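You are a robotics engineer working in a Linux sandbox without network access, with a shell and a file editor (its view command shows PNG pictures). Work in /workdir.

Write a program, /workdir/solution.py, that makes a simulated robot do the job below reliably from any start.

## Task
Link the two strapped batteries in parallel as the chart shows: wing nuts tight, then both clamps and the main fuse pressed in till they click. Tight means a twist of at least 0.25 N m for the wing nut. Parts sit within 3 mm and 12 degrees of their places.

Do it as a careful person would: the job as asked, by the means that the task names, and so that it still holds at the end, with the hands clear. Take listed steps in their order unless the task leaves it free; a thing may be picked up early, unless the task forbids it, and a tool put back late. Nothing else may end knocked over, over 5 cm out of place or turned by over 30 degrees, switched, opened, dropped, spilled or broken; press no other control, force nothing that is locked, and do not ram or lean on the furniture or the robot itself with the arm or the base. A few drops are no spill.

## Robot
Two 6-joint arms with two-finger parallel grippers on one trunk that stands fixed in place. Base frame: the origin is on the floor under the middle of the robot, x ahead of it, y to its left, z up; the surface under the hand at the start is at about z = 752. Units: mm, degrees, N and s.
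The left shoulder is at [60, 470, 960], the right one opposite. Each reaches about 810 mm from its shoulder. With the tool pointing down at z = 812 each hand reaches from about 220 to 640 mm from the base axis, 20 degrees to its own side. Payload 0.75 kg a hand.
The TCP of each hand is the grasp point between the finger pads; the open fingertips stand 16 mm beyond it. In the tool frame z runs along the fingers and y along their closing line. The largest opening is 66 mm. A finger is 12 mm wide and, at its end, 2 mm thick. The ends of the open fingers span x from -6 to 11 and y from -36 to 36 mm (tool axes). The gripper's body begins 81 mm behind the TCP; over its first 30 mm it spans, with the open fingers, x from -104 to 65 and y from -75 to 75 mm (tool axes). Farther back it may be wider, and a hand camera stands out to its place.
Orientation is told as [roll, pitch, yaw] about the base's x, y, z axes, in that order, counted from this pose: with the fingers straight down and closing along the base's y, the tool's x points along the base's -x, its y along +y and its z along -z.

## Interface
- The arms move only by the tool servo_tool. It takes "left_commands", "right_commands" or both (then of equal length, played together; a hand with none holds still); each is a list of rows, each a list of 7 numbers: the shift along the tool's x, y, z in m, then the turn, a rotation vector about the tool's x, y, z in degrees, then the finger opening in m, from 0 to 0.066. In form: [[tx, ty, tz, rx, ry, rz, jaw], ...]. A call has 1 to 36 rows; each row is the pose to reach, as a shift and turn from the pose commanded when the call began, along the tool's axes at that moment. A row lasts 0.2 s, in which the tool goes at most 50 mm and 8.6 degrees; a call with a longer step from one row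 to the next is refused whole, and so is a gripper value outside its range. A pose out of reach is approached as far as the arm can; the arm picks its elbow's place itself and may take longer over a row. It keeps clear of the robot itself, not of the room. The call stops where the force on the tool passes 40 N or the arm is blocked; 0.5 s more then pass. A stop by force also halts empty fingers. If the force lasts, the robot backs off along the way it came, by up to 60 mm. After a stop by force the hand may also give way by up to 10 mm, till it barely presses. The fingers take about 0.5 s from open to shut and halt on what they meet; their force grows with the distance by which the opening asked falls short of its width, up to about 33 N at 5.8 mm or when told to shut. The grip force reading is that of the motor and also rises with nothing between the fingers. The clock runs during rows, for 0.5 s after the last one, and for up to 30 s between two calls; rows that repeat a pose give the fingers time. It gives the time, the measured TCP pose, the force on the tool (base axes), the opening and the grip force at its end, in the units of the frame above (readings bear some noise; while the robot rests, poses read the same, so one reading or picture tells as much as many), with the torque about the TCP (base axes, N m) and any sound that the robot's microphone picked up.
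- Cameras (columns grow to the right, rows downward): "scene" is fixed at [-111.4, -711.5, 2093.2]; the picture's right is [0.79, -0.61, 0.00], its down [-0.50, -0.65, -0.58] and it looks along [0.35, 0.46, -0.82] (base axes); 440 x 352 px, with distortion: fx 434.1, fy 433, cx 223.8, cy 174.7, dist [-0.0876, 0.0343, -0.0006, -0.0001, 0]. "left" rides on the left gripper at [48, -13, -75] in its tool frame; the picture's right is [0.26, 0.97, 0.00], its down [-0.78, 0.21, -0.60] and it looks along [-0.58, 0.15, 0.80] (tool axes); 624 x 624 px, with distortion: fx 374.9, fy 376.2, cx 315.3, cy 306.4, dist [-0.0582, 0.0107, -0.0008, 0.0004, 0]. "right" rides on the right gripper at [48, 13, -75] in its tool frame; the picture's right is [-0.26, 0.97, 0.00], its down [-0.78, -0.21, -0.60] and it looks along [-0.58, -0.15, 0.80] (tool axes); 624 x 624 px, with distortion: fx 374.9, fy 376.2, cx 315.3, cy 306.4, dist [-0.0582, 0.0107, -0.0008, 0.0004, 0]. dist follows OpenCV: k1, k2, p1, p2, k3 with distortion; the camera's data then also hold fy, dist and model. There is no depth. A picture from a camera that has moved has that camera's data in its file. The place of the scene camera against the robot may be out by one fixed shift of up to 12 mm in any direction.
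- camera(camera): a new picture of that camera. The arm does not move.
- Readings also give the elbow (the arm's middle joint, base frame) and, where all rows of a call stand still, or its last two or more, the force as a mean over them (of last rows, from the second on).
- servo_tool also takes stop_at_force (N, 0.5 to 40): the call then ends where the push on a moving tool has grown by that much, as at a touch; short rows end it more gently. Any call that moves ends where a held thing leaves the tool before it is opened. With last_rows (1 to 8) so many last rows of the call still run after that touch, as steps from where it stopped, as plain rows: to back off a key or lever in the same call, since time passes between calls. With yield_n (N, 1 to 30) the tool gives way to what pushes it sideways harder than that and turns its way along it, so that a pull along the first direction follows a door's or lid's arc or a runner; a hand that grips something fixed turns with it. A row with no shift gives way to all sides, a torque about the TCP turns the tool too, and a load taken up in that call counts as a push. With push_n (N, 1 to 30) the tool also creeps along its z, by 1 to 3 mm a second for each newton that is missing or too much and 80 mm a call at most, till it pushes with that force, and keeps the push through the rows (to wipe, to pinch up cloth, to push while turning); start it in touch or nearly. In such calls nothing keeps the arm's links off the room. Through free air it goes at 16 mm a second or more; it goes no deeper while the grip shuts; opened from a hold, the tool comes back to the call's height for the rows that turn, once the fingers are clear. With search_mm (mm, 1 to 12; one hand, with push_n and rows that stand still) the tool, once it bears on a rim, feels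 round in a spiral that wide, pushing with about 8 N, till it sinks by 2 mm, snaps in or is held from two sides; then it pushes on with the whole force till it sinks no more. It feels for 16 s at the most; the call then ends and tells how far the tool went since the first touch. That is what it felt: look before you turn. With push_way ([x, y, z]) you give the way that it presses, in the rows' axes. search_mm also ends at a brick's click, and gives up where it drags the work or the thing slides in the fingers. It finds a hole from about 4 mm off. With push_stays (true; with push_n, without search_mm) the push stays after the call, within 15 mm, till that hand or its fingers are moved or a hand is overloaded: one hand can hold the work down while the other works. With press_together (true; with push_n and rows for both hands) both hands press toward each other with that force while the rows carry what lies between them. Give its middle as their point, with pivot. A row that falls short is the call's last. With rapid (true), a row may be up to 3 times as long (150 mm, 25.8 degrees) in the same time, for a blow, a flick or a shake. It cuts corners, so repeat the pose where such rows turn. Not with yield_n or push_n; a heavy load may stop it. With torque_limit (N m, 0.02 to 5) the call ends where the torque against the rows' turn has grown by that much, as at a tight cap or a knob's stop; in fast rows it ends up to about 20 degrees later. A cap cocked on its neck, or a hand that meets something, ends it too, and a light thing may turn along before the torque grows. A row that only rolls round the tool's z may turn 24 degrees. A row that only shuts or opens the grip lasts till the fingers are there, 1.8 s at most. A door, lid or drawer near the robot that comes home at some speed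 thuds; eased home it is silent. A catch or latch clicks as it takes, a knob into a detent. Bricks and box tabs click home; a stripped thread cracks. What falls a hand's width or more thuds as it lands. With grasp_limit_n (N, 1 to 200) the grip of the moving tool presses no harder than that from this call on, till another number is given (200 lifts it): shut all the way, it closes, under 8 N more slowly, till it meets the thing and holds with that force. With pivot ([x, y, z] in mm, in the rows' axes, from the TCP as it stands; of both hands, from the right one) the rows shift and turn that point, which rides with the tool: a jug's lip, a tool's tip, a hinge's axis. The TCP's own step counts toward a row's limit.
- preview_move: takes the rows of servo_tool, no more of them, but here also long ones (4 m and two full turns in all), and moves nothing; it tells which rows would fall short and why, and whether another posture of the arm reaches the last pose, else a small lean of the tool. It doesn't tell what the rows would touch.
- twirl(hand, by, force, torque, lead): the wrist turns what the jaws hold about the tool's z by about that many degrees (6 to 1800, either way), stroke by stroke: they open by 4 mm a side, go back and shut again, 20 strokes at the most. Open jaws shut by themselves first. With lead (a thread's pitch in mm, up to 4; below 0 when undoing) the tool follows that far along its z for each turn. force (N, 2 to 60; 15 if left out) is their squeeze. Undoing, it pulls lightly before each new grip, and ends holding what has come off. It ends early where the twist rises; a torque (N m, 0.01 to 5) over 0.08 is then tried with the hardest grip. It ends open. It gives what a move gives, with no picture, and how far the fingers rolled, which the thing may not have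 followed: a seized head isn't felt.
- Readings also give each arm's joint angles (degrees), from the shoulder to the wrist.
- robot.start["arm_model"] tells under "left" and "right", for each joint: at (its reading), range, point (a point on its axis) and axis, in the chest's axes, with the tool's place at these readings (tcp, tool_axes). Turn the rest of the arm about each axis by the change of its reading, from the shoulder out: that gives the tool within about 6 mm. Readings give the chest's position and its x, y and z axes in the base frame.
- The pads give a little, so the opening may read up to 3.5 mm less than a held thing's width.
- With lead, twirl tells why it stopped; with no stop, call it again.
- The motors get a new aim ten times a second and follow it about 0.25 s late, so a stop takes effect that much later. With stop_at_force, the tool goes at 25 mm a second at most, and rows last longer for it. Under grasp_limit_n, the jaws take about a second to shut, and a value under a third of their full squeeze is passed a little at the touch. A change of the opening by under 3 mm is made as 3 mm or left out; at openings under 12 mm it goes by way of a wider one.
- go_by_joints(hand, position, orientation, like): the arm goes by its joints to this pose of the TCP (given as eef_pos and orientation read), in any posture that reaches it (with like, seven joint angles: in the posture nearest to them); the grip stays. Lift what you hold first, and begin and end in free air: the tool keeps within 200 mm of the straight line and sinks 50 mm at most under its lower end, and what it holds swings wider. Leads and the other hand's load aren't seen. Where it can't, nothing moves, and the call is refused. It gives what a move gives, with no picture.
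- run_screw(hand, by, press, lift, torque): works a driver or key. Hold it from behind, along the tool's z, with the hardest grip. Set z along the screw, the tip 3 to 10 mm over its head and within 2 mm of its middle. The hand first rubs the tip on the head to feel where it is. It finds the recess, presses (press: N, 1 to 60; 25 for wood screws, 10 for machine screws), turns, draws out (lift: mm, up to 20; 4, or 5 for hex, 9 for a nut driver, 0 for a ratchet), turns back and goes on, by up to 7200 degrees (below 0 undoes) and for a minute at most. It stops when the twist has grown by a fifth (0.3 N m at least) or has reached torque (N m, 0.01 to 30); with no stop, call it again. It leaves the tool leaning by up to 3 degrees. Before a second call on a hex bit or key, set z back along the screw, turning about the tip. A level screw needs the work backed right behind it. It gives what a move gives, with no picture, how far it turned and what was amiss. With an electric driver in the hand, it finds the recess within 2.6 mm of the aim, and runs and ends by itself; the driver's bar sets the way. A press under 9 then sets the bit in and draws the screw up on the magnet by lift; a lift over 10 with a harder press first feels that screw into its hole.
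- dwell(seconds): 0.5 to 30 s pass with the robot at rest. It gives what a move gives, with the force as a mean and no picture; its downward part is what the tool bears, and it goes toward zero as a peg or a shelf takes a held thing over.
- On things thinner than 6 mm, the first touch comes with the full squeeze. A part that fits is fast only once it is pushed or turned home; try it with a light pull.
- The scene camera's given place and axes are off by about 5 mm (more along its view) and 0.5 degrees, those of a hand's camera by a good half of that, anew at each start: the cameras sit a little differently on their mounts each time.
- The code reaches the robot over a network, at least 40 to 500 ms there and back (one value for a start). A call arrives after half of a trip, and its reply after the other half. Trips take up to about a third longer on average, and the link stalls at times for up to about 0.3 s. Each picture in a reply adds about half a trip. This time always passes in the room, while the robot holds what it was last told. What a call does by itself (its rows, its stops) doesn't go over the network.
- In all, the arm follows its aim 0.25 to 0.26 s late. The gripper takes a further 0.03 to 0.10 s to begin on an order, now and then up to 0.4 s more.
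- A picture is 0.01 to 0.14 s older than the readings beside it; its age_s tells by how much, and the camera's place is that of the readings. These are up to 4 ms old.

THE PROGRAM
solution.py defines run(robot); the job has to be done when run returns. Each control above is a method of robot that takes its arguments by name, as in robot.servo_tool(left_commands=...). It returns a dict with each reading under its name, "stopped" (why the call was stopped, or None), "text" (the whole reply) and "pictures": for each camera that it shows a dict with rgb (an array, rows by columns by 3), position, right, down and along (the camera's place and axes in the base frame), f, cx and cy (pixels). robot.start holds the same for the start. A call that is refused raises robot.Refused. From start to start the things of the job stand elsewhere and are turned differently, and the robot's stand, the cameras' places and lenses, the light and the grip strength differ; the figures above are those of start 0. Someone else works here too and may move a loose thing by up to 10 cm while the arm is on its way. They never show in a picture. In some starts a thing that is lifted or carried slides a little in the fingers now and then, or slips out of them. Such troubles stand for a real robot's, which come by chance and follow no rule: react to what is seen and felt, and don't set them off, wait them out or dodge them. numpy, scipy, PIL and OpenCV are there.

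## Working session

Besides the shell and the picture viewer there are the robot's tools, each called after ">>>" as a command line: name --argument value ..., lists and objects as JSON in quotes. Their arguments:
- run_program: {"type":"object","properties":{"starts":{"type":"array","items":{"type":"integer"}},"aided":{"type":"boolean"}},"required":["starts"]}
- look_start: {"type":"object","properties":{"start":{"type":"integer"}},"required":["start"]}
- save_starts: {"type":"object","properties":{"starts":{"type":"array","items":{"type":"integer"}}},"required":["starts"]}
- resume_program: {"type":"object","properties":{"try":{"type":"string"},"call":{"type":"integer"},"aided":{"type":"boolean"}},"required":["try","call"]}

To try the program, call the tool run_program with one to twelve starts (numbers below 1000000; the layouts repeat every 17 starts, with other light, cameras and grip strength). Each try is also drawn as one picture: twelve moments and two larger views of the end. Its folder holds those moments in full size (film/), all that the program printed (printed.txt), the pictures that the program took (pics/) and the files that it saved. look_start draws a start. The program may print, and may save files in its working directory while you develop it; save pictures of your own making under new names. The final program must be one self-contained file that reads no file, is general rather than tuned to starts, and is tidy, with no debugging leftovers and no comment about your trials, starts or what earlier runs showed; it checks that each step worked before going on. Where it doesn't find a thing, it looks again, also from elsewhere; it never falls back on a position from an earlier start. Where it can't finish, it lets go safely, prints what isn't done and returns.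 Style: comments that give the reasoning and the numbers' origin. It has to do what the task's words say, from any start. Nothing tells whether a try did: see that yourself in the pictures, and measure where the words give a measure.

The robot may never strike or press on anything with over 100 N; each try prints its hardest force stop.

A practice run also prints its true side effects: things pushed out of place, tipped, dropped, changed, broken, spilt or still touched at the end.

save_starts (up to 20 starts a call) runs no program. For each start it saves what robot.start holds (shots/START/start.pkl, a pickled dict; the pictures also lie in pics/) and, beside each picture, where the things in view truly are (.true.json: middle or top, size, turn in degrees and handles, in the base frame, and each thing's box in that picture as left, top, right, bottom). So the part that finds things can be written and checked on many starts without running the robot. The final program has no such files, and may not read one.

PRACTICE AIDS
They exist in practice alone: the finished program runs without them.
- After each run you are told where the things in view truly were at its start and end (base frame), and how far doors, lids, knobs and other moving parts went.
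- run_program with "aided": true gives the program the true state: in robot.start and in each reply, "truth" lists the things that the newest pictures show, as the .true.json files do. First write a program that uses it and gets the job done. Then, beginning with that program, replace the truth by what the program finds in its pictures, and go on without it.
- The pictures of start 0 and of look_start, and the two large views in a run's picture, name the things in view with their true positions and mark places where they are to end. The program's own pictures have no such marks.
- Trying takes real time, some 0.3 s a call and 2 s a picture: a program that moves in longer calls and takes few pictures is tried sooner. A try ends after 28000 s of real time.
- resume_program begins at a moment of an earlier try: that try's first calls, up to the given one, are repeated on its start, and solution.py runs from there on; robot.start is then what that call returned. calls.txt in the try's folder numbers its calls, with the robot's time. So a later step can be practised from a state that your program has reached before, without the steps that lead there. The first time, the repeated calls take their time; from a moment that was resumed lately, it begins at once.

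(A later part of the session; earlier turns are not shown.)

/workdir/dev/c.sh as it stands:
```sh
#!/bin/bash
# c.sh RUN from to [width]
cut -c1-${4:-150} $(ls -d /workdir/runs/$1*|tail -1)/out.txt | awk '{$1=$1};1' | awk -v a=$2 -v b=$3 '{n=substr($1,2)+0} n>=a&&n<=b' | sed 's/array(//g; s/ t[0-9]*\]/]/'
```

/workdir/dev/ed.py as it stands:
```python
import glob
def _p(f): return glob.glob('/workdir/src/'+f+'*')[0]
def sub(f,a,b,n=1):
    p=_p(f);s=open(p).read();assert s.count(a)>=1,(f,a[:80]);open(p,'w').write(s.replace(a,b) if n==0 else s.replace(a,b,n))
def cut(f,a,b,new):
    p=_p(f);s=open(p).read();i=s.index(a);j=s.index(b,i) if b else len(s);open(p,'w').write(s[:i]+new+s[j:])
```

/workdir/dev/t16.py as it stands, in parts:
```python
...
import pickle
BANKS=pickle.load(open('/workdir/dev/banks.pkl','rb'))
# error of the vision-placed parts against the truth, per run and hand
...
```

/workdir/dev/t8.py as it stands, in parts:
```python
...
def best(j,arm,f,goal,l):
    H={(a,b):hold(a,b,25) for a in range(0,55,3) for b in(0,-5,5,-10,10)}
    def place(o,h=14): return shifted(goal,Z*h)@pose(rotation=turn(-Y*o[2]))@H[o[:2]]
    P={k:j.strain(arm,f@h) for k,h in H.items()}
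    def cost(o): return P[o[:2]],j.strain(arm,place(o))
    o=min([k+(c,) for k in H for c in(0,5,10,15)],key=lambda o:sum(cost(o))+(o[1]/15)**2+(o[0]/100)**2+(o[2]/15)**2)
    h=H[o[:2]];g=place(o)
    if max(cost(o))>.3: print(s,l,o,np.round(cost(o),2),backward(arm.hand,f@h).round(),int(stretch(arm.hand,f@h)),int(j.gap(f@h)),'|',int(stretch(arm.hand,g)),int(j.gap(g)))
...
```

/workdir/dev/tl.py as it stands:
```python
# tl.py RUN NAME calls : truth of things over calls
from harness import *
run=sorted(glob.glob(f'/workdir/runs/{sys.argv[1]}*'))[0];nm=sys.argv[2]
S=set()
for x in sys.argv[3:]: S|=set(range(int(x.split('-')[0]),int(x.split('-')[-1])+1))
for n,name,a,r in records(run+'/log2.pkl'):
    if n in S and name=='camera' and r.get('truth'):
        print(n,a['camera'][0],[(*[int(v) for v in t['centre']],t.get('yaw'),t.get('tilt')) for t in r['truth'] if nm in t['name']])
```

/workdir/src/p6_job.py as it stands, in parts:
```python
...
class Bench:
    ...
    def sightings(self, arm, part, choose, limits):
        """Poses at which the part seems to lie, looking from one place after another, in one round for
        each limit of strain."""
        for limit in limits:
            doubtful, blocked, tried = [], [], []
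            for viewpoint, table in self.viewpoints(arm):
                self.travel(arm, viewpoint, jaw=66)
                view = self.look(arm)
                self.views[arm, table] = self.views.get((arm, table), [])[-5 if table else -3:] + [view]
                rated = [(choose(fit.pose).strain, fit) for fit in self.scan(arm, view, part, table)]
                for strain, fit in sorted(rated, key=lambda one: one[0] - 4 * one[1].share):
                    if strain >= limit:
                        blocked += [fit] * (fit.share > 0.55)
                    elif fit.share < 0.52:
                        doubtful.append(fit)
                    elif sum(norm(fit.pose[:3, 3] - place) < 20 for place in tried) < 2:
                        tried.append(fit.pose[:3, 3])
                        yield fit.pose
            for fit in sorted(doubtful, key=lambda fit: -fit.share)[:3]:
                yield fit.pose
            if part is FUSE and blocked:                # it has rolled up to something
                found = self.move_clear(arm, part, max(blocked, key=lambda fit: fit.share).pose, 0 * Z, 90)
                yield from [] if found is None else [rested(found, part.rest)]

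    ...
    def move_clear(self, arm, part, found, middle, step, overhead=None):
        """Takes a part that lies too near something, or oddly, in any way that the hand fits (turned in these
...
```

>>> run_program --starts '[136,137,138,139,140,141,142,143]' --aided true

```text
start 136: the program ran to its end; ended at 566 s after 290 calls; force stops 0; side effects: twin red lug1 is still touched; picture: runs/053_start136/film.png
truly, at the start (base frame, mm): red ring lug middle [266.0, -259.0, 746.0], turned -95.0 degrees; red ring lug middle [331.0, -409.0, 746.0], turned 141.0 degrees; black ring lug middle [315.0, 541.0, 746.0], turned -69.0 degrees; black ring lug middle [296.0, 379.0, 746.0], turned 55.0 degrees; wing nut middle [365.0, -215.0, 751.0], turned -33.0 degrees; wing nut middle [363.0, -319.0, 751.0], turned 14.0 degrees; red push-on clamp middle [630.0, -429.0, 752.0], turned 174.0 degrees; wing nut middle [411.0, 356.0, 751.0], turned -22.0 degrees; wing nut middle [363.0, 401.0, 751.0], turned 5.0 degrees; black push-on clamp middle [607.0, 566.0, 752.0], turned 5.0 degrees; main fuse middle [583.0, 501.0, 759.0], turned -3.0 degrees; black link middle [331.0, 457.0, 745.0]; red link middle [275.0, -344.0, 745.0]; black feed middle [497.0, 467.0, 745.0]
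truly, at the end (base frame, mm): red ring lug middle [275.0, -11.0, 932.0], turned 111.0 degrees; red ring lug middle [173.0, 90.0, 859.0], turned -12.0 degrees; black ring lug middle [481.0, -13.0, 934.0], turned 55.0 degrees; wing nut middle [365.0, -215.0, 751.0], turned -34.0 degrees; wing nut middle [375.0, -339.0, 748.0], turned 70.0 degrees; red push-on clamp middle [630.0, -429.0, 752.0], turned 174.0 degrees; wing nut middle [411.0, 356.0, 751.0], turned -22.0 degrees; wing nut middle [363.0, 401.0, 751.0], turned 5.0 degrees; black push-on clamp middle [607.0, 566.0, 752.0], turned 5.0 degrees; main fuse middle [583.0, 501.0, 759.0], turned -3.0 degrees; black link middle [518.0, 64.0, 927.0]; black feed middle [497.0, 467.0, 745.0]; red link middle [235.0, 61.0, 910.0]; red feed middle [491.0, -332.0, 745.0]; fuse rest middle [583.0, 499.0, 746.0], turned -3.0 degrees
EXCEPTION

start 137: the program ran to its end; ended at 140 s after 93 calls; force stops 0; side effects: none; picture: runs/053_start137/film.png
truly, at the start (base frame, mm): red ring lug middle [307.0, -295.0, 746.0], turned -101.0 degrees; red ring lug middle [355.0, -451.0, 746.0], turned 135.0 degrees; black ring lug middle [295.0, 517.0, 746.0], turned -57.0 degrees; black ring lug middle [308.0, 354.0, 746.0], turned 67.0 degrees; wing nut middle [542.0, -240.0, 751.0], turned 10.0 degrees; wing nut middle [416.0, -371.0, 751.0], turned 12.0 degrees; red push-on clamp middle [644.0, -511.0, 752.0], turned -173.0 degrees; wing nut middle [437.0, 287.0, 751.0], turned -30.0 degrees; wing nut middle [450.0, 444.0, 751.0], turned -19.0 degrees; black push-on clamp middle [637.0, 518.0, 752.0], turned 5.0 degrees; main fuse middle [636.0, 436.0, 759.0], turned 1.0 degrees; red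 link middle [306.0, -381.0, 745.0]
truly, at the end (base frame, mm): red ring lug middle [353.0, 84.0, 928.0], turned -136.0 degrees; red ring lug middle [304.0, -72.0, 926.0], turned 101.0 degrees; black ring lug middle [295.0, 517.0, 746.0], turned -57.0 degrees; black ring lug middle [308.0, 354.0, 746.0], turned 67.0 degrees; wing nut middle [542.0, -240.0, 751.0], turned 10.0 degrees; wing nut middle [416.0, -371.0, 751.0], turned 12.0 degrees; red push-on clamp middle [644.0, -511.0, 752.0], turned -173.0 degrees; wing nut middle [437.0, 287.0, 751.0], turned -30.0 degrees; wing nut middle [450.0, 444.0, 751.0], turned -19.0 degrees; black push-on clamp middle [637.0, 518.0, 752.0], turned 5.0 degrees; main fuse middle [636.0, 436.0, 759.0], turned 1.0 degrees; black link middle [327.0, 438.0, 745.0]; red feed middle [528.0, -399.0, 745.0]; black feed middle [538.0, 414.0, 745.0]; red link middle [304.0, 14.0, 925.0]
EXCEPTION

start 138: the program ran to its end; ended at 247 s after 165 calls; force stops 0; side effects: none; picture: runs/053_start138/film.png
truly, at the start (base frame, mm): red ring lug middle [364.0, -407.0, 746.0], turned -104.0 degrees; red ring lug middle [404.0, -566.0, 746.0], turned 132.0 degrees; black ring lug middle [324.0, 412.0, 746.0], turned -53.0 degrees; black ring lug middle [350.0, 251.0, 746.0], turned 71.0 degrees; wing nut middle [431.0, -415.0, 751.0], turned 30.0 degrees; wing nut middle [289.0, -345.0, 751.0], turned 38.0 degrees; red push-on clamp middle [634.0, -577.0, 752.0], turned -180.0 degrees; wing nut middle [482.0, 190.0, 751.0], turned -2.0 degrees; wing nut middle [409.0, 189.0, 751.0], turned -13.0 degrees; black push-on clamp middle [620.0, 457.0, 752.0], turned -8.0 degrees; main fuse middle [568.0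, 318.0, 759.0], turned -5.0 degrees; black link middle [362.0, 336.0, 745.0]
truly, at the end (base frame, mm): red ring lug middle [325.0, 2.0, 929.0], turned -118.0 degrees; red ring lug middle [325.0, -161.0, 929.0], turned 118.0 degrees; black ring lug middle [516.0, 115.0, 926.0], turned -72.0 degrees; black ring lug middle [488.0, -46.0, 941.0], turned 52.0 degrees; wing nut middle [431.0, -415.0, 751.0], turned 30.0 degrees; wing nut middle [289.0, -345.0, 751.0], turned 38.0 degrees; red push-on clamp middle [634.0, -577.0, 752.0], turned -180.0 degrees; wing nut middle [482.0, 190.0, 751.0], turned -2.0 degrees; wing nut middle [409.0, 189.0, 751.0], turned -13.0 degrees; black push-on clamp middle [620.0, 457.0, 752.0], turned -8.0 degrees; main fuse middle [568.0, 318.0, 759.0], turned -5.0 degrees; black feed middle [537.0, 342.0, 745.0]; fuse rest middle [567.0, 316.0, 746.0], turned -5.0 degrees; black link middle [527.0, 30.0, 933.0]; red feed middle [519.0, -477.0, 745.0]; red link middle [300.0, -79.0, 924.0]
EXCEPTION

start 139: the program ran to its end; ended at 121 s after 88 calls; force stops 0; side effects: none; picture: runs/053_start139/film.png
truly, at the start (base frame, mm): red ring lug middle [303.0, -359.0, 746.0], turned -119.0 degrees; red ring lug middle [299.0, -522.0, 746.0], turned 116.0 degrees; black ring lug middle [354.0, 440.0, 746.0], turned -64.0 degrees; black ring lug middle [349.0, 277.0, 746.0], turned 60.0 degrees; wing nut middle [435.0, -404.0, 751.0], turned -18.0 degrees; wing nut middle [482.0, -343.0, 751.0], turned 18.0 degrees; red push-on clamp middle [674.0, -619.0, 752.0], turned -176.0 degrees; wing nut middle [402.0, 182.0, 751.0], turned -1.0 degrees; wing nut middle [317.0, 214.0, 751.0], turned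 18.0 degrees; black push-on clamp middle [648.0, 418.0, 752.0], turned 3.0 degrees; main fuse middle [608.0, 357.0, 759.0], turned 4.0 degrees
truly, at the end (base frame, mm): red ring lug middle [415.0, -67.0, 937.0], turned -125.0 degrees; red ring lug middle [396.0, -229.0, 928.0], turned 111.0 degrees; black ring lug middle [354.0, 440.0, 746.0], turned -64.0 degrees; wing nut middle [435.0, -404.0, 751.0], turned -18.0 degrees; wing nut middle [482.0, -343.0, 751.0], turned 18.0 degrees; red push-on clamp middle [674.0, -619.0, 752.0], turned -176.0 degrees; black push-on clamp middle [648.0, 418.0, 752.0], turned 3.0 degrees; main fuse middle [608.0, 357.0, 759.0], turned 4.0 degrees; red link middle [380.0, -145.0, 928.0]; red feed middle [543.0, -506.0, 745.0]; black feed middle [543.0, 318.0, 745.0]
EXCEPTION

start 140: the program ran to its end; ended at 130 s after 89 calls; force stops 0; side effects: none; picture: runs/053_start140/film.png
truly, at the start (base frame, mm): red ring lug middle [371.0, -254.0, 746.0], turned -123.0 degrees; red ring lug middle [357.0, -417.0, 746.0], turned 113.0 degrees; black ring lug middle [352.0, 489.0, 746.0], turned -61.0 degrees; black ring lug middle [354.0, 325.0, 746.0], turned 63.0 degrees; wing nut middle [471.0, -232.0, 751.0], turned -17.0 degrees; wing nut middle [532.0, -206.0, 751.0], turned 19.0 degrees; red push-on clamp middle [708.0, -446.0, 752.0], turned -174.0 degrees; wing nut middle [462.0, 331.0, 751.0], turned 15.0 degrees; wing nut middle [433.0, 444.0, 751.0], turned -8.0 degrees; black push-on clamp middle [702.0, 568.0, 752.0], turned 5.0 degrees; main fuse middle [626.0, 444.0, 759.0], turned 3.0 degrees; red link middle [338.0, -333.0, 745.0]
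truly, at the end (base frame, mm): red ring lug middle [401.0, 81.0, 926.0], turned -127.0 degrees; red ring lug middle [376.0, -80.0, 926.0], turned 109.0 degrees; black ring lug middle [352.0, 489.0, 746.0], turned -61.0 degrees; black ring lug middle [354.0, 325.0, 746.0], turned 63.0 degrees; wing nut middle [471.0, -232.0, 751.0], turned -17.0 degrees; wing nut middle [532.0, -206.0, 751.0], turned 19.0 degrees; red push-on clamp middle [708.0, -446.0, 752.0], turned -174.0 degrees; wing nut middle [462.0, 331.0, 751.0], turned 15.0 degrees; wing nut middle [433.0, 444.0, 751.0], turned -8.0 degrees; black push-on clamp middle [702.0, 568.0, 752.0], turned 5.0 degrees; main fuse middle [626.0, 444.0, 759.0], turned 3.0 degrees; black link middle [379.0, 407.0, 745.0]; red link middle [363.0, 4.0, 925.0]; red feed middle [583.0, -342.0, 745.0]; black feed middle [595.0, 467.0, 745.0]; fuse rest middle [626.0, 442.0, 746.0], turned 3.0 degrees
EXCEPTION

start 141: the program ran to its end; ended at 239 s after 167 calls; force stops 0; side effects: none; picture: runs/053_start141/film.png
truly, at the start (base frame, mm): red ring lug middle [275.0, -265.0, 746.0], turned -111.0 degrees; red ring lug middle [293.0, -427.0, 746.0], turned 125.0 degrees; black ring lug middle [296.0, 502.0, 746.0], turned -71.0 degrees; black ring lug middle [271.0, 341.0, 746.0], turned 53.0 degrees; wing nut middle [396.0, -261.0, 751.0], turned 7.0 degrees; wing nut middle [449.0, -179.0, 751.0], turned -19.0 degrees; red push-on clamp middle [602.0, -466.0, 752.0], turned -178.0 degrees; wing nut middle [343.0, 395.0, 751.0], turned 19.0 degrees; wing nut middle [381.0, 433.0, 751.0], turned 0.0 degrees; black push-on clamp middle [582.0, 578.0, 752.0], turned 1.0 degrees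; main fuse middle [584.0, 501.0, 759.0], turned -2.0 degrees; black link middle [309.0, 418.0, 745.0]
truly, at the end (base frame, mm): red ring lug middle [275.0, 152.0, 929.0], turned -118.0 degrees; red ring lug middle [275.0, -11.0, 929.0], turned 117.0 degrees; black ring lug middle [564.0, 163.0, 939.0], turned -78.0 degrees; black ring lug middle [522.0, 5.0, 930.0], turned 49.0 degrees; wing nut middle [396.0, -261.0, 751.0], turned 7.0 degrees; wing nut middle [449.0, -179.0, 751.0], turned -19.0 degrees; red push-on clamp middle [602.0, -466.0, 752.0], turned -178.0 degrees; wing nut middle [343.0, 395.0, 751.0], turned 19.0 degrees; black push-on clamp middle [582.0, 578.0, 752.0], turned 1.0 degrees; main fuse middle [584.0, 501.0, 759.0], turned -2.0 degrees; black feed middle [487.0, 470.0, 745.0]; fuse rest middle [584.0, 499.0, 746.0], turned -2.0 degrees; black link middle [566.0, 79.0, 927.0]; red feed middle [481.0, -349.0, 745.0]; red link middle [250.0, 71.0, 924.0]; battery chart middle [789.0, 70.0, 1003.0], turned -90.0 degrees
EXCEPTION

start 142: the program ran to its end; ended at 235 s after 163 calls; force stops 0; side effects: none; picture: runs/053_start142/film.png
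truly, at the start (base frame, mm): red ring lug middle [298.0, -217.0, 746.0], turned -125.0 degrees; red ring lug middle [277.0, -379.0, 746.0], turned 111.0 degrees; black ring lug middle [313.0, 536.0, 746.0], turned -81.0 degrees; black ring lug middle [260.0, 381.0, 746.0], turned 43.0 degrees; wing nut middle [478.0, -212.0, 751.0], turned 28.0 degrees; wing nut middle [378.0, -203.0, 751.0], turned 51.0 degrees; red push-on clamp middle [653.0, -460.0, 752.0], turned 173.0 degrees; wing nut middle [351.0, 398.0, 751.0], turned -22.0 degrees; main fuse middle [575.0, 496.0, 759.0], turned 11.0 degrees; red link middle [262.0, -295.0, 745.0]; black link middle [311.0, 450.0, 745.0]
truly, at the end (base frame, mm): red ring lug middle [275.0, 152.0, 929.0], turned -118.0 degrees; red ring lug middle [276.0, -11.0, 929.0], turned 118.0 degrees; black ring lug middle [581.0, 162.0, 928.0], turned -83.0 degrees; black ring lug middle [523.0, 8.0, 928.0], turned 42.0 degrees; wing nut middle [478.0, -212.0, 751.0], turned 28.0 degrees; wing nut middle [378.0, -203.0, 751.0], turned 51.0 degrees; red push-on clamp middle [653.0, -460.0, 752.0], turned 173.0 degrees; wing nut middle [351.0, 398.0, 751.0], turned -22.0 degrees; wing nut middle [495.0, 429.0, 751.0], turned 25.0 degrees; black push-on clamp middle [585.0, 598.0, 752.0], turned -8.0 degrees; main fuse middle [575.0, 496.0, 759.0], turned 11.0 degrees; black feed middle [492.0, 489.0, 745.0]; red feed middle [506.0, -347.0, 745.0]; fuse rest middle [575.0, 494.0, 746.0], turned 11.0 degrees
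EXCEPTION

start 143: the program ran to its end; ended at 312 s after 187 calls; force stops 0; side effects: none; picture: runs/053_start143/film.png
truly, at the start (base frame, mm): red ring lug middle [271.0, -277.0, 746.0], turned -107.0 degrees; red ring lug middle [302.0, -438.0, 746.0], turned 129.0 degrees; black ring lug middle [258.0, 510.0, 746.0], turned -53.0 degrees; black ring lug middle [282.0, 349.0, 746.0], turned 71.0 degrees; wing nut middle [353.0, -237.0, 751.0], turned -18.0 degrees; wing nut middle [341.0, -288.0, 751.0], turned -15.0 degrees; red push-on clamp middle [620.0, -440.0, 752.0], turned 178.0 degrees; wing nut middle [340.0, 327.0, 751.0], turned -13.0 degrees; wing nut middle [486.0, 455.0, 751.0], turned 15.0 degrees; black push-on clamp middle [621.0, 562.0, 752.0], turned 1.0 degrees; main fuse middle [566.0, 501.0, 759.0], turned 3.0 degrees; black link middle [296.0, 433.0, 745.0]
truly, at the end (base frame, mm): red ring lug middle [275.0, -12.0, 926.0], turned 118.0 degrees; red ring lug middle [275.0, 151.0, 926.0], turned -118.0 degrees; black ring lug middle [471.0, 208.0, 935.0], turned -74.0 degrees; black ring lug middle [441.0, 49.0, 943.0], turned 52.0 degrees; wing nut middle [353.0, -237.0, 751.0], turned -18.0 degrees; wing nut middle [341.0, -288.0, 751.0], turned -15.0 degrees; red push-on clamp middle [620.0, -440.0, 752.0], turned 178.0 degrees; wing nut middle [340.0, 327.0, 751.0], turned -13.0 degrees; wing nut middle [486.0, 455.0, 751.0], turned 15.0 degrees; black push-on clamp middle [621.0, 562.0, 752.0], turned 1.0 degrees; main fuse middle [566.0, 501.0, 759.0], turned 3.0 degrees; black feed middle [503.0, 470.0, 745.0]; fuse rest middle [566.0, 499.0, 746.0], turned 3.0 degrees; red feed middle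 [487.0, -335.0, 745.0]; black link middle [479.0, 124.0, 928.0]
EXCEPTION
```

```bash
cd /workdir; for R in runs/053*; do tail -5 $R/out.txt | head -3 | cut -c1-160; done | sort | uniq -c; tail -22 runs/053_start137/out.txt | head -20 | cut -c1-150;  grep -h "DROP\|Trouble\|RESULT" runs/053_start136/out.txt runs/053_start143/out.txt | cut -c1-200
```

```text
      8                ~~~~~~^~~~~~~~~~~~~~~~~~~~
      8     blocked += [fit] * (fit.share > 0.55)
      8 TypeError: can't multiply sequence by non-int of type 'numpy.bool'
  File "solution.py", line 43, in main
    attempt(*S[k],tries=3);st['budget']=None
    ~~~~~~~^^^^^^^^^^^^^^^
  File "solution.py", line 26, in attempt
    try: step(*a);ok=True;break
         ~~~~^^^^
  File "/workdir/src/p7_links.py", line 130, in fit_link
    self.first_ring(first, lug, end)
    ~~~~~~~~~~~~~~~^^^^^^^^^^^^^^^^^
  File "/workdir/src/p7_links.py", line 50, in first_ring
    held = self.fetch(arm, lug, lambda found: self.lug_hold(arm, found, goal), found)
  File "/workdir/src/p6_job.py", line 422, in fetch
    held = self.try_fetch(arm, part, choose, (AWKWARD, AWKWARD), found)
  File "/workdir/src/p6_job.py", line 414, in try_fetch
    for found in chain([] if found is None else [found], self.sightings(arm, part, choose, limits)):
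                 ~~~~~^^^^^^^^^^^^^^^^^^^^^^^^^^^^^^^^^^^^^^^^^^^^^^^^^^^^^^^^^^^^^^^^^^^^^^^^^^^^^
  File "/workdir/src/p6_job.py", line 322, in sightings
    blocked += [fit] * (fit.share > 0.55)
               ~~~~~~^~~~~~~~~~~~~~~~~~~~
TypeError: can't multiply sequence by non-int of type 'numpy.bool'
[51 t85] RESULT finding the batteries ok 51
[72 t125] DROP red ring at [-94.0, -174.0, 1071.0] -> [(-10, -433, 746, 104.0, 0), (-119, -312, 746, -20.0, 0)]
[72 t125] Trouble with the red link: the right arm was stopped: held thing left the tool (injected).
[179 t339] Trouble with the red link: a red lug is not on its stud.
[248 t484] Trouble with the red link: a red lug is not on its stud.
[249 t484] RESULT the red link FAILED [(-142, -84, 932, 111.0, 25), (-244, 16, 859, -12.0, 43)] 198
[273 t526] DROP black ring at [108.0, 78.0, 1051.0] -> [(94, 75, 940, -76.0, 23), (63, -86, 934, 55.0, 22)]
[273 t526] Trouble with the black link: the left arm was stopped: held thing left the tool (injected).
[51 t73] RESULT finding the batteries ok 51
[72 t107] DROP red ring at [-85.0, -250.0, 1072.0] -> [(-10, -404, 746, 170.0, 180), (-139, -304, 746, -65.0, 180)]
[72 t107] Trouble with the red link: the right arm was stopped: held thing left the tool (injected).
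[146 t236] RESULT the red link ok 95
[167 t268] DROP black ring at [54.0, 103.0, 1072.0] -> [(50, 136, 935, -74.0, 23), (20, -22, 943, 52.0, 22)]
[167 t268] Trouble with the black link: the left arm was stopped: held thing left the tool (injected).
```

```bash
cd /workdir; python - <<'E'
import sys; sys.path.insert(0,'/workdir/dev')
from ed import *
sub('p6','blocked += [fit] * (fit.share > 0.55)','blocked.append(fit)')
sub('p6','''            if part is FUSE and blocked:                # it has rolled up to something
                found = self.move_clear(arm, part, max(blocked, key=lambda fit: fit.share).pose, 0 * Z, 90)
''','''            best = max(blocked, key=lambda fit: fit.share, default=None)
            if part is FUSE and blocked and best.share > 0.55:          # it has rolled up to something
                found = self.move_clear(arm, part, best.pose, 0 * Z, 90)
''')
E
dev/c.sh 053_start136 73 250 170 | grep -v "\] \. " | head -70; python dev/tl.py 053_start136 "red ring lug" 90-250 | head -40
```

```text
[78] ring on 0.32 38.05 [-0.2 0.29 -0.67] 0.81
[82] ring on 0.25 28.74 [-2.18 1.4 3.12] 0.81
[86] scan red lug [(0.67, [ 415., -377., 739.])), (0.66, [ 279., -228., 738.])), (0.38, [ 576., -419., 743.]))]
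[89] again red lug 0.7 83 [ 1.2 0.2 -1. -0.3 0.2 0.4]
[92] take 0.64 76.52 [-0.44 -0.03 0.64 0.05 0.04 -0.08]
[95] at grasp [ 0.62 0.4 6.85 0.13 -0.11 0.1 ] [ 17.3 26.1 117. 5.6 37.1 -92.7] [-9.2 -2.5 23.7]
[109] ring [ 0.15 0.9 24.33] [-0.31 -0.1 0.26] [ 64. 31.4 61.7 3.3 84.5 -48.3] 549.48
[116] ring [-0.75 0.62 7.3 ] [-0.07 0.23 0.22] [ 64. 31.3 65.2 3.3 80.7 -48.3] 541.85
[123] second 4.3 (0.26741165244175946, 31.821986640569378, [ 0.95, 0.74, -1.62, 0.35, 0.81, 0.04]))
[126] second 20 (0.26741165244175946, 31.821986640569378, [ 0.95, 0.74, -1.62, 0.35, 0.81, 0.04]))
[129] second -8 (0.26741165244175946, 31.821986640569378, [ 0.95, 0.74, -1.62, 0.35, 0.81, 0.04]))
[133] ring on 0.63 72.59 [0.34 0.44 4.97] 0.0
[137] again red lug 0.56 66 [ 0.2 0.3 -5.4 -0.5 -0.7 1.8]
[137] askew 0.75 89 [ 0.7 -0.3 1.2 0.6 -22.4 0.8]
[141] take 0.73 85.65 [-0.57 0.08 0.42 0.64 0.15 -0.74]
[142] at grasp [ 1.7 -0.33 0.47 0.08 0.02 -0.39] [ 72.8 26.1 78.6 -20.4 67. -34. ] [-1.1 0.7 5.1]
[156] near 0.6 52 [ 2.24 -1.19 -0.46]
[156] ring [-1.97 0.82 22.02] [-0.31 0.27 0.41] [ 64.6 33.3 60.2 2. 86.4 -47.9] 553.03
[161] ring [-0.64 0.1 5.8 ] [-0.44 0.33 -0.02] [ 64.5 33.3 63.2 1.8 83. -47.5] 546.38
[168] second 4.3 (0.25617019771263705, 30.228083330091174, [ 1.09, 0.73, -2.52, 0.29, 0.07, -16.73]))
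[171] second 20 (0.25617019771263705, 30.228083330091174, [ 1.09, 0.73, -2.52, 0.29, 0.07, -16.73]))
[174] second -8 (0.25583244355280094, 30.44406078278331, [ 1.45, 1.18, -0.23, 0.55, -1.59, -14.05]))
[178] ring on 0.26 29.41 [-1.07 0.45 0.37] 0.81
[179] Trouble with the red link: a red lug is not on its stud.
[182] ring on 0.63 74.52 [0.39 0.42 4.89] 0.0
[186] ring on 0.29 32.92 [-1.17 0.71 0.57] 0.81
[190] second 4.3 (0.2629527352711555, 31.02842276199635, [ 0.98, 0.61, -2.44, 0.22, 0.21, -16.85]))
[193] second 20 (0.2629527352711555, 31.02842276199635, [ 0.98, 0.61, -2.44, 0.22, 0.21, -16.85]))
[196] second -8 (0.2629527352711555, 31.02842276199635, [ 0.98, 0.61, -2.44, 0.22, 0.21, -16.85]))
[200] ring on 0.64 72.02 [0.3 0.43 5.29] 0.0
[204] again red lug 0.56 66 [ 0.3 0.5 -5.7 -0.5 -0.6 1.5]
[204] askew 0.76 90 [ 0.9 -0.3 1.5 0.8 -23.7 0.6]
[208] take 0.72 85.28 [-0.79 0.51 -0.19 0.58 0.17 -1.02]
[209] at grasp [ 1.33 -0.34 0.98 0.08 0.21 -0.04] [ 73.3 25.9 79.2 -21.8 66.5 -32.9] [0.2 0.6 1.6]
[223] ring [-1.65 0.43 23.15] [-0.57 0.12 -0.01] [ 64.8 33.9 58.7 1.6 87.9 -47.4] 556.03
[230] held 0.59 47 [ 0.02 0.04 -0.6 -0.81 -3.91 -1.27] 10.7
[230] ring [-0.87 -0.44 7.64] [3.27 2.06 1.3 ] [ 64.7 33.6 62.3 1.6 84.2 -47.6] 548.32
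[237] second 4.3 (0.2677172022971945, 31.59062987106895, [ 1.11, 0.81, -1.96, -0.05, 0.22, -17.2 ]))
[240] second 20 (0.2677172022971945, 31.59062987106895, [ 1.11, 0.81, -1.96, -0.05, 0.22, -17.2 ]))
[243] second -8 (0.2677172022971945, 31.59062987106895, [ 1.11, 0.81, -1.96, -0.05, 0.22, -17.2 ]))
[247] ring on 0.26 29.05 [ 0.44 -0.54 -2.29] 0.81
[248] Trouble with the red link: a red lug is not on its stud.
[249] RESULT the red link FAILED [(-142, -84, 932, 111.0, 25), (-244, 16, 859, -12.0, 43)] 198
92 r [(407, -360, 746, 104.0, 0)]
99 r [(407, -358, 764, 104.0, 1)]
102 r [(408, -361, 1057, 103.0, 1)]
105 r [(315, -56, 1056, 110.0, 1)]
109 r [(278, -10, 953, 110.0, 1)]
116 r [(277, -10, 936, 110.0, 1)]
123 l [(275, -11, 932, 111.0, 26), (175, 92, 859, -13.0, 43)]
126 l [(275, -11, 932, 111.0, 26), (175, 92, 859, -13.0, 43)]
129 l [(275, -11, 932, 111.0, 26), (175, 92, 859, -13.0, 43)]
133 r [(275, -11, 932, 111.0, 26), (175, 92, 859, -13.0, 43)]
137 r [(275, -11, 932, 111.0, 26), (175, 92, 859, -13.0, 43)]
141 r [(275, -11, 932, 111.0, 26), (175, 92, 859, -13.0, 43)]
146 r [(273, -9, 954, 111.0, 22), (172, 91, 880, -12.0, 42)]
149 r [(358, -21, 1064, 110.0, 22), (258, 80, 990, -12.0, 42)]
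152 r [(317, -56, 1062, 110.0, 1), (203, 50, 1021, -13.0, 25)]
156 r [(276, -10, 950, 110.0, 1), (161, 97, 908, -13.0, 25)]
161 r [(277, -10, 934, 110.0, 1), (164, 97, 891, -14.0, 25)]
168 l [(275, -11, 932, 111.0, 26), (175, 91, 859, -13.0, 43)]
171 l [(275, -11, 932, 111.0, 26), (175, 91, 859, -13.0, 43)]
174 l [(275, -11, 932, 111.0, 26), (175, 91, 859, -13.0, 43)]
178 l [(275, -11, 932, 111.0, 26), (175, 91, 859, -13.0, 43)]
182 r [(275, -11, 932, 111.0, 26), (175, 91, 859, -13.0, 43)]
186 l [(275, -11, 932, 111.0, 26), (175, 91, 859, -13.0, 43)]
190 l [(275, -11, 932, 111.0, 26), (175, 91, 859, -13.0, 43)]
193 l [(275, -11, 932, 111.0, 26), (175, 91, 859, -13.0, 43)]
196 l [(275, -11, 932, 111.0, 26), (175, 91, 859, -13.0, 43)]
200 r [(275, -11, 932, 111.0, 26), (175, 91, 859, -13.0, 43)]
204 r [(275, -11, 932, 111.0, 26), (175, 91, 859, -13.0, 43)]
208 r [(275, -11, 932, 111.0, 26), (175, 91, 859, -13.0, 43)]
213 r [(276, -11, 953, 110.0, 23), (176, 90, 878, -12.0, 42)]
216 r [(358, -19, 1063, 110.0, 23), (259, 82, 988, -12.0, 43)]
219 r [(317, -56, 1060, 110.0, 1), (203, 50, 1019, -13.0, 25)]
223 r [(277, -10, 951, 110.0, 1), (162, 97, 909, -13.0, 25)]
230 r [(277, -11, 935, 110.0, 1), (162, 96, 893, -13.0, 25)]
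237 l [(275, -11, 932, 111.0, 25), (173, 90, 859, -12.0, 43)]
240 l [(275, -11, 932, 111.0, 25), (173, 90, 859, -12.0, 43)]
243 l [(275, -11, 932, 111.0, 25), (173, 90, 859, -12.0, 43)]
247 l [(275, -11, 932, 111.0, 25), (173, 90, 859, -12.0, 43)]
249 s [(275, -11, 932, 111.0, 25), (173, 90, 859, -12.0, 43)]
```

>>> run_program --starts '[137,138,139,140,141,142,144,145]' --aided true

```text
start 137: the program ran to its end; ended at 1982 s after 973 calls; force stops 0; side effects: twin fuse on the floor; picture: runs/054_start137/film.png
truly, at the start (base frame, mm): red ring lug middle [307.0, -295.0, 746.0], turned -101.0 degrees; red ring lug middle [355.0, -451.0, 746.0], turned 135.0 degrees; black ring lug middle [295.0, 517.0, 746.0], turned -57.0 degrees; black ring lug middle [308.0, 354.0, 746.0], turned 67.0 degrees; wing nut middle [542.0, -240.0, 751.0], turned 10.0 degrees; wing nut middle [416.0, -371.0, 751.0], turned 12.0 degrees; red push-on clamp middle [644.0, -511.0, 752.0], turned -173.0 degrees; wing nut middle [437.0, 287.0, 751.0], turned -30.0 degrees; wing nut middle [450.0, 444.0, 751.0], turned -19.0 degrees; black push-on clamp middle [637.0, 518.0, 752.0], turned 5.0 degrees; main fuse middle [636.0, 436.0, 759.0], turned 1.0 degrees; red link middle [306.0, -381.0, 745.0]
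truly, at the end (base frame, mm): red ring lug middle [610.0, 100.0, 932.0], turned -81.0 degrees; red ring lug middle [705.0, -22.0, 888.0], turned 159.0 degrees; wing nut middle [470.0, -211.0, 747.0], turned -48.0 degrees; wing nut middle [605.0, -80.0, 944.0], turned -68.0 degrees; red push-on clamp middle [644.0, -511.0, 752.0], turned -173.0 degrees; wing nut middle [605.0, 120.0, 944.0], turned -133.0 degrees; black push-on clamp middle [546.0, 134.0, 935.0], turned -93.0 degrees; black feed middle [547.0, 289.0, 842.0]; red feed middle [528.0, -399.0, 745.0]; fuse rest middle [635.0, 435.0, 746.0], turned 2.0 degrees

start 138: the program ran to its end; ended at 1343 s after 753 calls; force stops 16, the hardest at 52 N; side effects: twin black clamp was dropped, not set down; twin fuse was dropped, not set down; picture: runs/054_start138/film.png
truly, at the start (base frame, mm): red ring lug middle [364.0, -407.0, 746.0], turned -104.0 degrees; red ring lug middle [404.0, -566.0, 746.0], turned 132.0 degrees; black ring lug middle [324.0, 412.0, 746.0], turned -53.0 degrees; black ring lug middle [350.0, 251.0, 746.0], turned 71.0 degrees; wing nut middle [431.0, -415.0, 751.0], turned 30.0 degrees; wing nut middle [289.0, -345.0, 751.0], turned 38.0 degrees; red push-on clamp middle [634.0, -577.0, 752.0], turned -180.0 degrees; wing nut middle [482.0, 190.0, 751.0], turned -2.0 degrees; wing nut middle [409.0, 189.0, 751.0], turned -13.0 degrees; black push-on clamp middle [620.0, 457.0, 752.0], turned -8.0 degrees; main fuse middle [568.0, 318.0, 759.0], turned -5.0 degrees; black link middle [362.0, 336.0, 745.0]
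truly, at the end (base frame, mm): red ring lug middle [325.0, 2.0, 929.0], turned -118.0 degrees; red ring lug middle [326.0, -161.0, 929.0], turned 118.0 degrees; black ring lug middle [517.0, 112.0, 926.0], turned -74.0 degrees; black ring lug middle [487.0, -50.0, 941.0], turned 53.0 degrees; wing nut middle [421.0, -456.0, 748.0], turned -71.0 degrees; wing nut middle [335.0, -180.0, 944.0], turned -58.0 degrees; red push-on clamp middle [634.0, -577.0, 752.0], turned -180.0 degrees; wing nut middle [506.0, 182.0, 748.0], turned 114.0 degrees; black push-on clamp middle [434.0, 506.0, 757.0], turned 54.0 degrees; main fuse middle [382.0, -32.0, 931.0], turned -90.0 degrees; black feed middle [485.0, 328.0, 747.0]; red feed middle [519.0, -477.0, 745.0]; red link middle [300.0, -79.0, 924.0]

start 139: the simulator could not run this start; take another

start 140: the simulator could not run this start; take another

start 141: the simulator could not run this start; take another

start 142: the simulator could not run this start; take another

start 144: the program ran to its end; ended at 1538 s after 884 calls; force stops 1, the hardest at 40 N; side effects: twin fuse on the floor; picture: runs/054_start144/film.png
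truly, at the start (base frame, mm): red ring lug middle [321.0, -178.0, 746.0], turned -128.0 degrees; red ring lug middle [294.0, -339.0, 746.0], turned 108.0 degrees; black ring lug middle [321.0, 599.0, 746.0], turned -68.0 degrees; black ring lug middle [305.0, 437.0, 746.0], turned 56.0 degrees; wing nut middle [492.0, -154.0, 751.0], turned -34.0 degrees; wing nut middle [350.0, -274.0, 751.0], turned 39.0 degrees; red push-on clamp middle [652.0, -398.0, 752.0], turned -178.0 degrees; wing nut middle [392.0, 384.0, 751.0], turned -20.0 degrees; black push-on clamp middle [643.0, 611.0, 752.0], turned 6.0 degrees; main fuse middle [626.0, 544.0, 759.0], turned -6.0 degrees
truly, at the end (base frame, mm): red ring lug middle [325.0, 39.0, 929.0], turned 118.0 degrees; black ring lug middle [706.0, 79.0, 888.0], turned 161.0 degrees; black ring lug middle [610.0, 200.0, 931.0], turned -81.0 degrees; wing nut middle [440.0, -240.0, 748.0], turned -142.0 degrees; wing nut middle [605.0, 20.0, 944.0], turned -52.0 degrees; red push-on clamp middle [652.0, -398.0, 752.0], turned -178.0 degrees; wing nut middle [605.0, 220.0, 944.0], turned 51.0 degrees; black push-on clamp middle [545.0, 234.0, 935.0], turned -91.0 degrees; main fuse middle [81.0, 437.0, 11.0], turned -88.0 degrees; black feed middle [546.0, 388.0, 841.0]; red link middle [299.0, 120.0, 924.0]; red feed middle [530.0, -289.0, 745.0]

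start 145: the program ran to its end; ended at 1800 s after 932 calls; force stops 1, the hardest at 40 N; side effects: twin fuse on the floor; picture: runs/054_start145/film.png
truly, at the start (base frame, mm): red ring lug middle [283.0, -250.0, 746.0], turned -123.0 degrees; red ring lug middle [269.0, -413.0, 746.0], turned 113.0 degrees; black ring lug middle [273.0, 515.0, 746.0], turned -67.0 degrees; black ring lug middle [260.0, 352.0, 746.0], turned 57.0 degrees; wing nut middle [346.0, -251.0, 751.0], turned 5.0 degrees; wing nut middle [464.0, -189.0, 751.0], turned -18.0 degrees; red push-on clamp middle [607.0, -436.0, 752.0], turned -176.0 degrees; wing nut middle [371.0, 344.0, 751.0], turned 14.0 degrees; wing nut middle [419.0, 396.0, 751.0], turned -8.0 degrees; black push-on clamp middle [597.0, 587.0, 752.0], turned -3.0 degrees; main fuse middle [560.0, 477.0, 759.0], turned 4.0 degrees; red link middle [251.0, -329.0, 745.0]
truly, at the end (base frame, mm): red ring lug middle [560.0, 150.0, 932.0], turned -81.0 degrees; red ring lug middle [655.0, 28.0, 888.0], turned 159.0 degrees; black ring lug middle [469.0, 242.0, 934.0], turned -85.0 degrees; black ring lug middle [445.0, 77.0, 960.0], turned 66.0 degrees; wing nut middle [555.0, -30.0, 944.0], turned -54.0 degrees; wing nut middle [471.0, -148.0, 754.0], turned 99.0 degrees; red push-on clamp middle [607.0, -436.0, 752.0], turned -176.0 degrees; wing nut middle [555.0, 170.0, 944.0], turned 44.0 degrees; black push-on clamp middle [495.0, 184.0, 935.0], turned -92.0 degrees; black feed middle [495.0, 341.0, 841.0]; black link middle [468.0, 155.0, 931.0]; red feed middle [481.0, -336.0, 745.0]; fuse rest middle [560.0, 475.0, 746.0], turned 3.0 degrees
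```

```bash
cd /workdir; free -m | head -2; df -h /workdir | tail -1; for R in runs/054*; do echo "## $R $(tail -1 $R/out.txt | cut -c1-100)"; grep -h "DROP\|Trouble\|RESULT.*nut [12]\|FAILED\|RESULT fuse" $R/out.txt | grep -v injected | sed 's/ t[0-9]*\]/]/; s/\.0//g; s/Trouble with//' | cut -c1-140; done
```

```text
               total        used        free      shared  buff/cache   available
Mem:            3984         389        3166          13         687        3595
/dev/vda        252G   17G   65G  21% /
## runs/054_start137 [973 t1982] real 4332
[76] DROP red ring at [-145, -71, 995] -> [(-158, -91, 928, 103, 7)]
[203] DROP black ring at [38, 185, 1071] -> [(9, 278, 747, -16, 171), (168, 311, 763, -140, 168)]
[374]  the black link: a black lug is not on its stud.
[460]  the black link: the black lug was not picked up.
[464] RESULT the black link FAILED [(236, 97, 746, -115, 180)] 284
[541] DROP wing nut 70 -> [(0, -234, 747, -48, 118), (-33, 263, 751, -30, 0), (-20, 420, 751, -19, 0)]
[576]  nut 1 right: the right arm was stopped: stopped in row 3 (right hand): the held thing left the tool; the commanded pose is now the me
[580] RESULT nut 1 right FAILED [(0, -234, 747, -48, 118), (-33, 263, 751, -30, 0), (-20, 420, 751, -19, 0)] 38
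[653] DROP wing nut 61 -> [(0, -234, 747, -48, 118), (99, 367, 748, -45, 90)]
[809]  nut 1 left: no wing nut was found that can be picked up.
[813] RESULT nut 1 left FAILED [(0, -234, 747, -48, 118), (38, 509, 751, 59, 0)] 159
[833] DROP main fuse [(-34, 646, 11, -121, 124)]
[898]  fuse: no fuse.
[899] RESULT fuse FAILED [] 65
[917] DROP black push at [177, 497, 993] -> [(162, 474, 752, -8, 0)]
## runs/054_start138 [753 t1342] real 2929
[147] DROP black ring at [38, 170, 1073] -> [(70, 193, 926, -81, 5), (17, 39, 940, 43, 4)]
[228]  the black link: the black lug was not picked up.
[328]  the black link: the black lug was not picked up.
[332] RESULT the black link FAILED [(70, 193, 926, -81, 5), (17, 39, 940, 43, 4)] 210
[391] DROP wing nut 61 -> [(111, -360, 751, -49, 0), (22, 268, 751, -2, 0), (-50, 267, 751, -13, 0)]
[411] DROP wing nut 61 -> [(-38, -377, 748, -71, 90), (22, 268, 751, -2, 0), (-50, 267, 751, -13, 0)]
[412] RESULT nut 1 right ok 20
[478] RESULT nut 2 right ok 66
[554] DROP wing nut 61 -> [(48, 259, 747, 113, 118)]
[592]  nut 1 left: the left arm was stopped: stopped in row 3 (left hand): the force on the tool passed its limit at 40 N (the readings are 
[610] RESULT nut 1 left FAILED [] 55
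[611]  toss fuse: the left arm was stopped: stopped in row 3 (left hand): the force on the tool passed its limit at 47 N (the readings are f
[640] DROP main fuse [(13, 257, 751, -116, 90)]
[669] RESULT fuse ok 28
[687] DROP black push at [152, 494, 996] -> [(160, 494, 752, -32, 0)]
[740]  the black clamp: the left arm fell short of a pose.
[747]  the black clamp: the left arm was stopped: stopped in row 11 (left hand): the arm was blocked; the commanded pose is now the measured
[753] RESULT the black clamp FAILED [(-25, 584, 757, 54, 54)] 84
## runs/054_start139 [636 t1046] lying [528.  -31.  927.5] 0.42 46 90 [524.55  -6.33 930.26]
[72] DROP red ring at [-74, -111, 1071] -> [(-62, 16, 936, -126, 8), (-85, -145, 928, 109, 5)]
[187] DROP black ring at [49, 133, 1071] -> [(51, 152, 928, -83, 4), (-6, 1, 944, 41, 6)]
[396]  the black link: the black lug was not picked up.
[537]  the black link: the black lug was not picked up.
[541] RESULT the black link FAILED [(51, 152, 928, -83, 4)] 375
[596] DROP wing nut 61 -> [(-11, -211, 750, -57, 81)]
## runs/054_start140 [585 t1036] scan wing nut [(0.39, array([378., 845., 738.])), (0.36, array([282., 315., 739.])), (0.
[77] DROP red ring at [-141, -127, 1061] -> [(-120, 11, 926, -124, 0), (-136, -151, 926, 112, 0)]
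[193]  the black link: the left arm was stopped: stopped in row 5 (left hand): the held thing left the tool; the commanded pose is now the m
[227] DROP black ring at [-1, 267, 1071] -> [(17, 247, 746, 126, 0), (-4, 409, 746, -111, 0)]
[379]  the black link: the black lug would not go over its stud.
[388] RESULT the black link FAILED [(252, -37, 888, 161, 24), (147, 79, 931, -74, 21)] 212
[446] DROP wing nut 55 -> [(-38, -457, 751, -86, 180), (-82, 373, 751, -8, 0)]
[510]  nut 1 right: no wing nut was found that can be picked up.
[514] RESULT nut 1 right FAILED [(-82, 373, 751, -8, 0)] 67
[575] DROP wing nut 64 -> [(17, 331, 748, -2, 90)]
## runs/054_start141 [577 t999] lying [582.   381.5  747.22] 0.43 45 180 [569.57 383.39 748.96]
[143] DROP black ring at [135, 78, 1009] -> [(153, 100, 928, -85, 3), (92, -51, 927, 40, 0)]
[242]  the black link: a black lug is not on its stud.
[336]  the black link: the black lug was not picked up.
[340] RESULT the black link FAILED [(168, -20, 916, -91, 71)] 222
[415] DROP wing nut 67 -> [(-3, -280, 748, 9, 90), (-82, 331, 751, 19, 0)]
[459]  nut 1 right: the right arm was stopped: stopped in row 3 (right hand): the held thing left the tool; the commanded pose is now the me
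[463] RESULT nut 1 right FAILED [(-82, 331, 751, 19, 0)] 47
[524] DROP wing nut 59 -> [(-3, -280, 748, 9, 90), (61, 386, 747, -27, 118)]
## runs/054_start142 [497 t936] scan wing nut [(0.51, array([571., -22., 920.])), (0.41, array([503., -25., 918.])), (0.2
[141] DROP black ring at [140, 77, 997] -> [(143, 86, 938, -72, 15), (117, -74, 930, 54, 13)]
[323]  the black link: the black lug was not picked up.
[406]  the black link: the black lug was not picked up.
[410] RESULT the black link FAILED [(243, -106, 747, 110, 177)] 294
[469] DROP wing nut 62 -> [(-78, -240, 747, 143, 118)]
## runs/054_start144 [884 t1538] real 3411
[142] DROP black ring at [18, 236, 1073] -> [(38, 264, 749, 105, 6), (78, 421, 749, -133, 6)]
[281]  the black link: a black lug is not on its stud.
[439]  the black link: a black lug is not on its stud.
[440] RESULT the black link FAILED [(252, -41, 888, 157, 24), (148, 79, 932, -73, 25)] 319
[499] DROP wing nut 62 -> [(-24, -361, 748, -142, 90)]
[543]  nut 1 right: the right arm was stopped: stopped in row 3 (right hand): the force on the tool passed its limit at 40 N (the readings a
[555] RESULT nut 1 right FAILED [] 55
[611] DROP wing nut 61 -> [(98, 341, 751, -122, 0)]
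[630] DROP wing nut 61 -> [(91, 273, 748, -20, 90)]
[631] RESULT nut 1 left ok 19
[730] RESULT nut 2 left ok 99
[748] DROP main fuse [(-383, 315, 11, -88, 59)]
[813]  fuse: no fuse.
[814] RESULT fuse FAILED [(-383, 315, 11, -88, 59)] 65
[832] DROP black push at [75, 98, 995] -> [(172, 409, 752, -20, 0)]
## runs/054_start145 [932 t1800] real 3862
[149] DROP black ring at [52, 134, 1074] -> [(54, 171, 927, -80, 3), (11, 12, 941, 49, 5)]
[323]  the black link: the black lug was not picked up.
[400]  the black link: the black lug was not picked up.
[404] RESULT the black link FAILED [(54, 171, 927, -80, 3), (8, 13, 941, 47, 5)] 282
[462] DROP wing nut 66 -> [(24, -227, 751, -21, 0)]
[496] DROP wing nut 74 -> [(52, -218, 754, 99, 50)]
[497] RESULT nut 1 right ok 34
[541]  nut 2 right: the right arm was stopped: stopped in row 3 (right hand): the force on the tool passed its limit at 40 N (the readings a
[545] RESULT nut 2 right FAILED [(52, -218, 754, 99, 50)] 48
[600] DROP wing nut 61 -> [(52, -218, 754, 99, 50), (57, 261, 747, -46, 118)]
[686] DROP wing nut 61 -> [(52, -218, 754, 99, 50), (231, 160, 748, -169, 90)]
[687] RESULT nut 1 left ok 86
[763]  nut 2 left: no wing nut was found that can be picked up.
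[767] RESULT nut 2 left FAILED [(52, -218, 754, 99, 50)] 80
[785] DROP main fuse [(-409, 397, 11, 163, 60)]
[856]  fuse: no fuse.
[857] RESULT fuse FAILED [] 71
[875] DROP black push at [175, 494, 997] -> [(165, 502, 752, -11, 0)]
```

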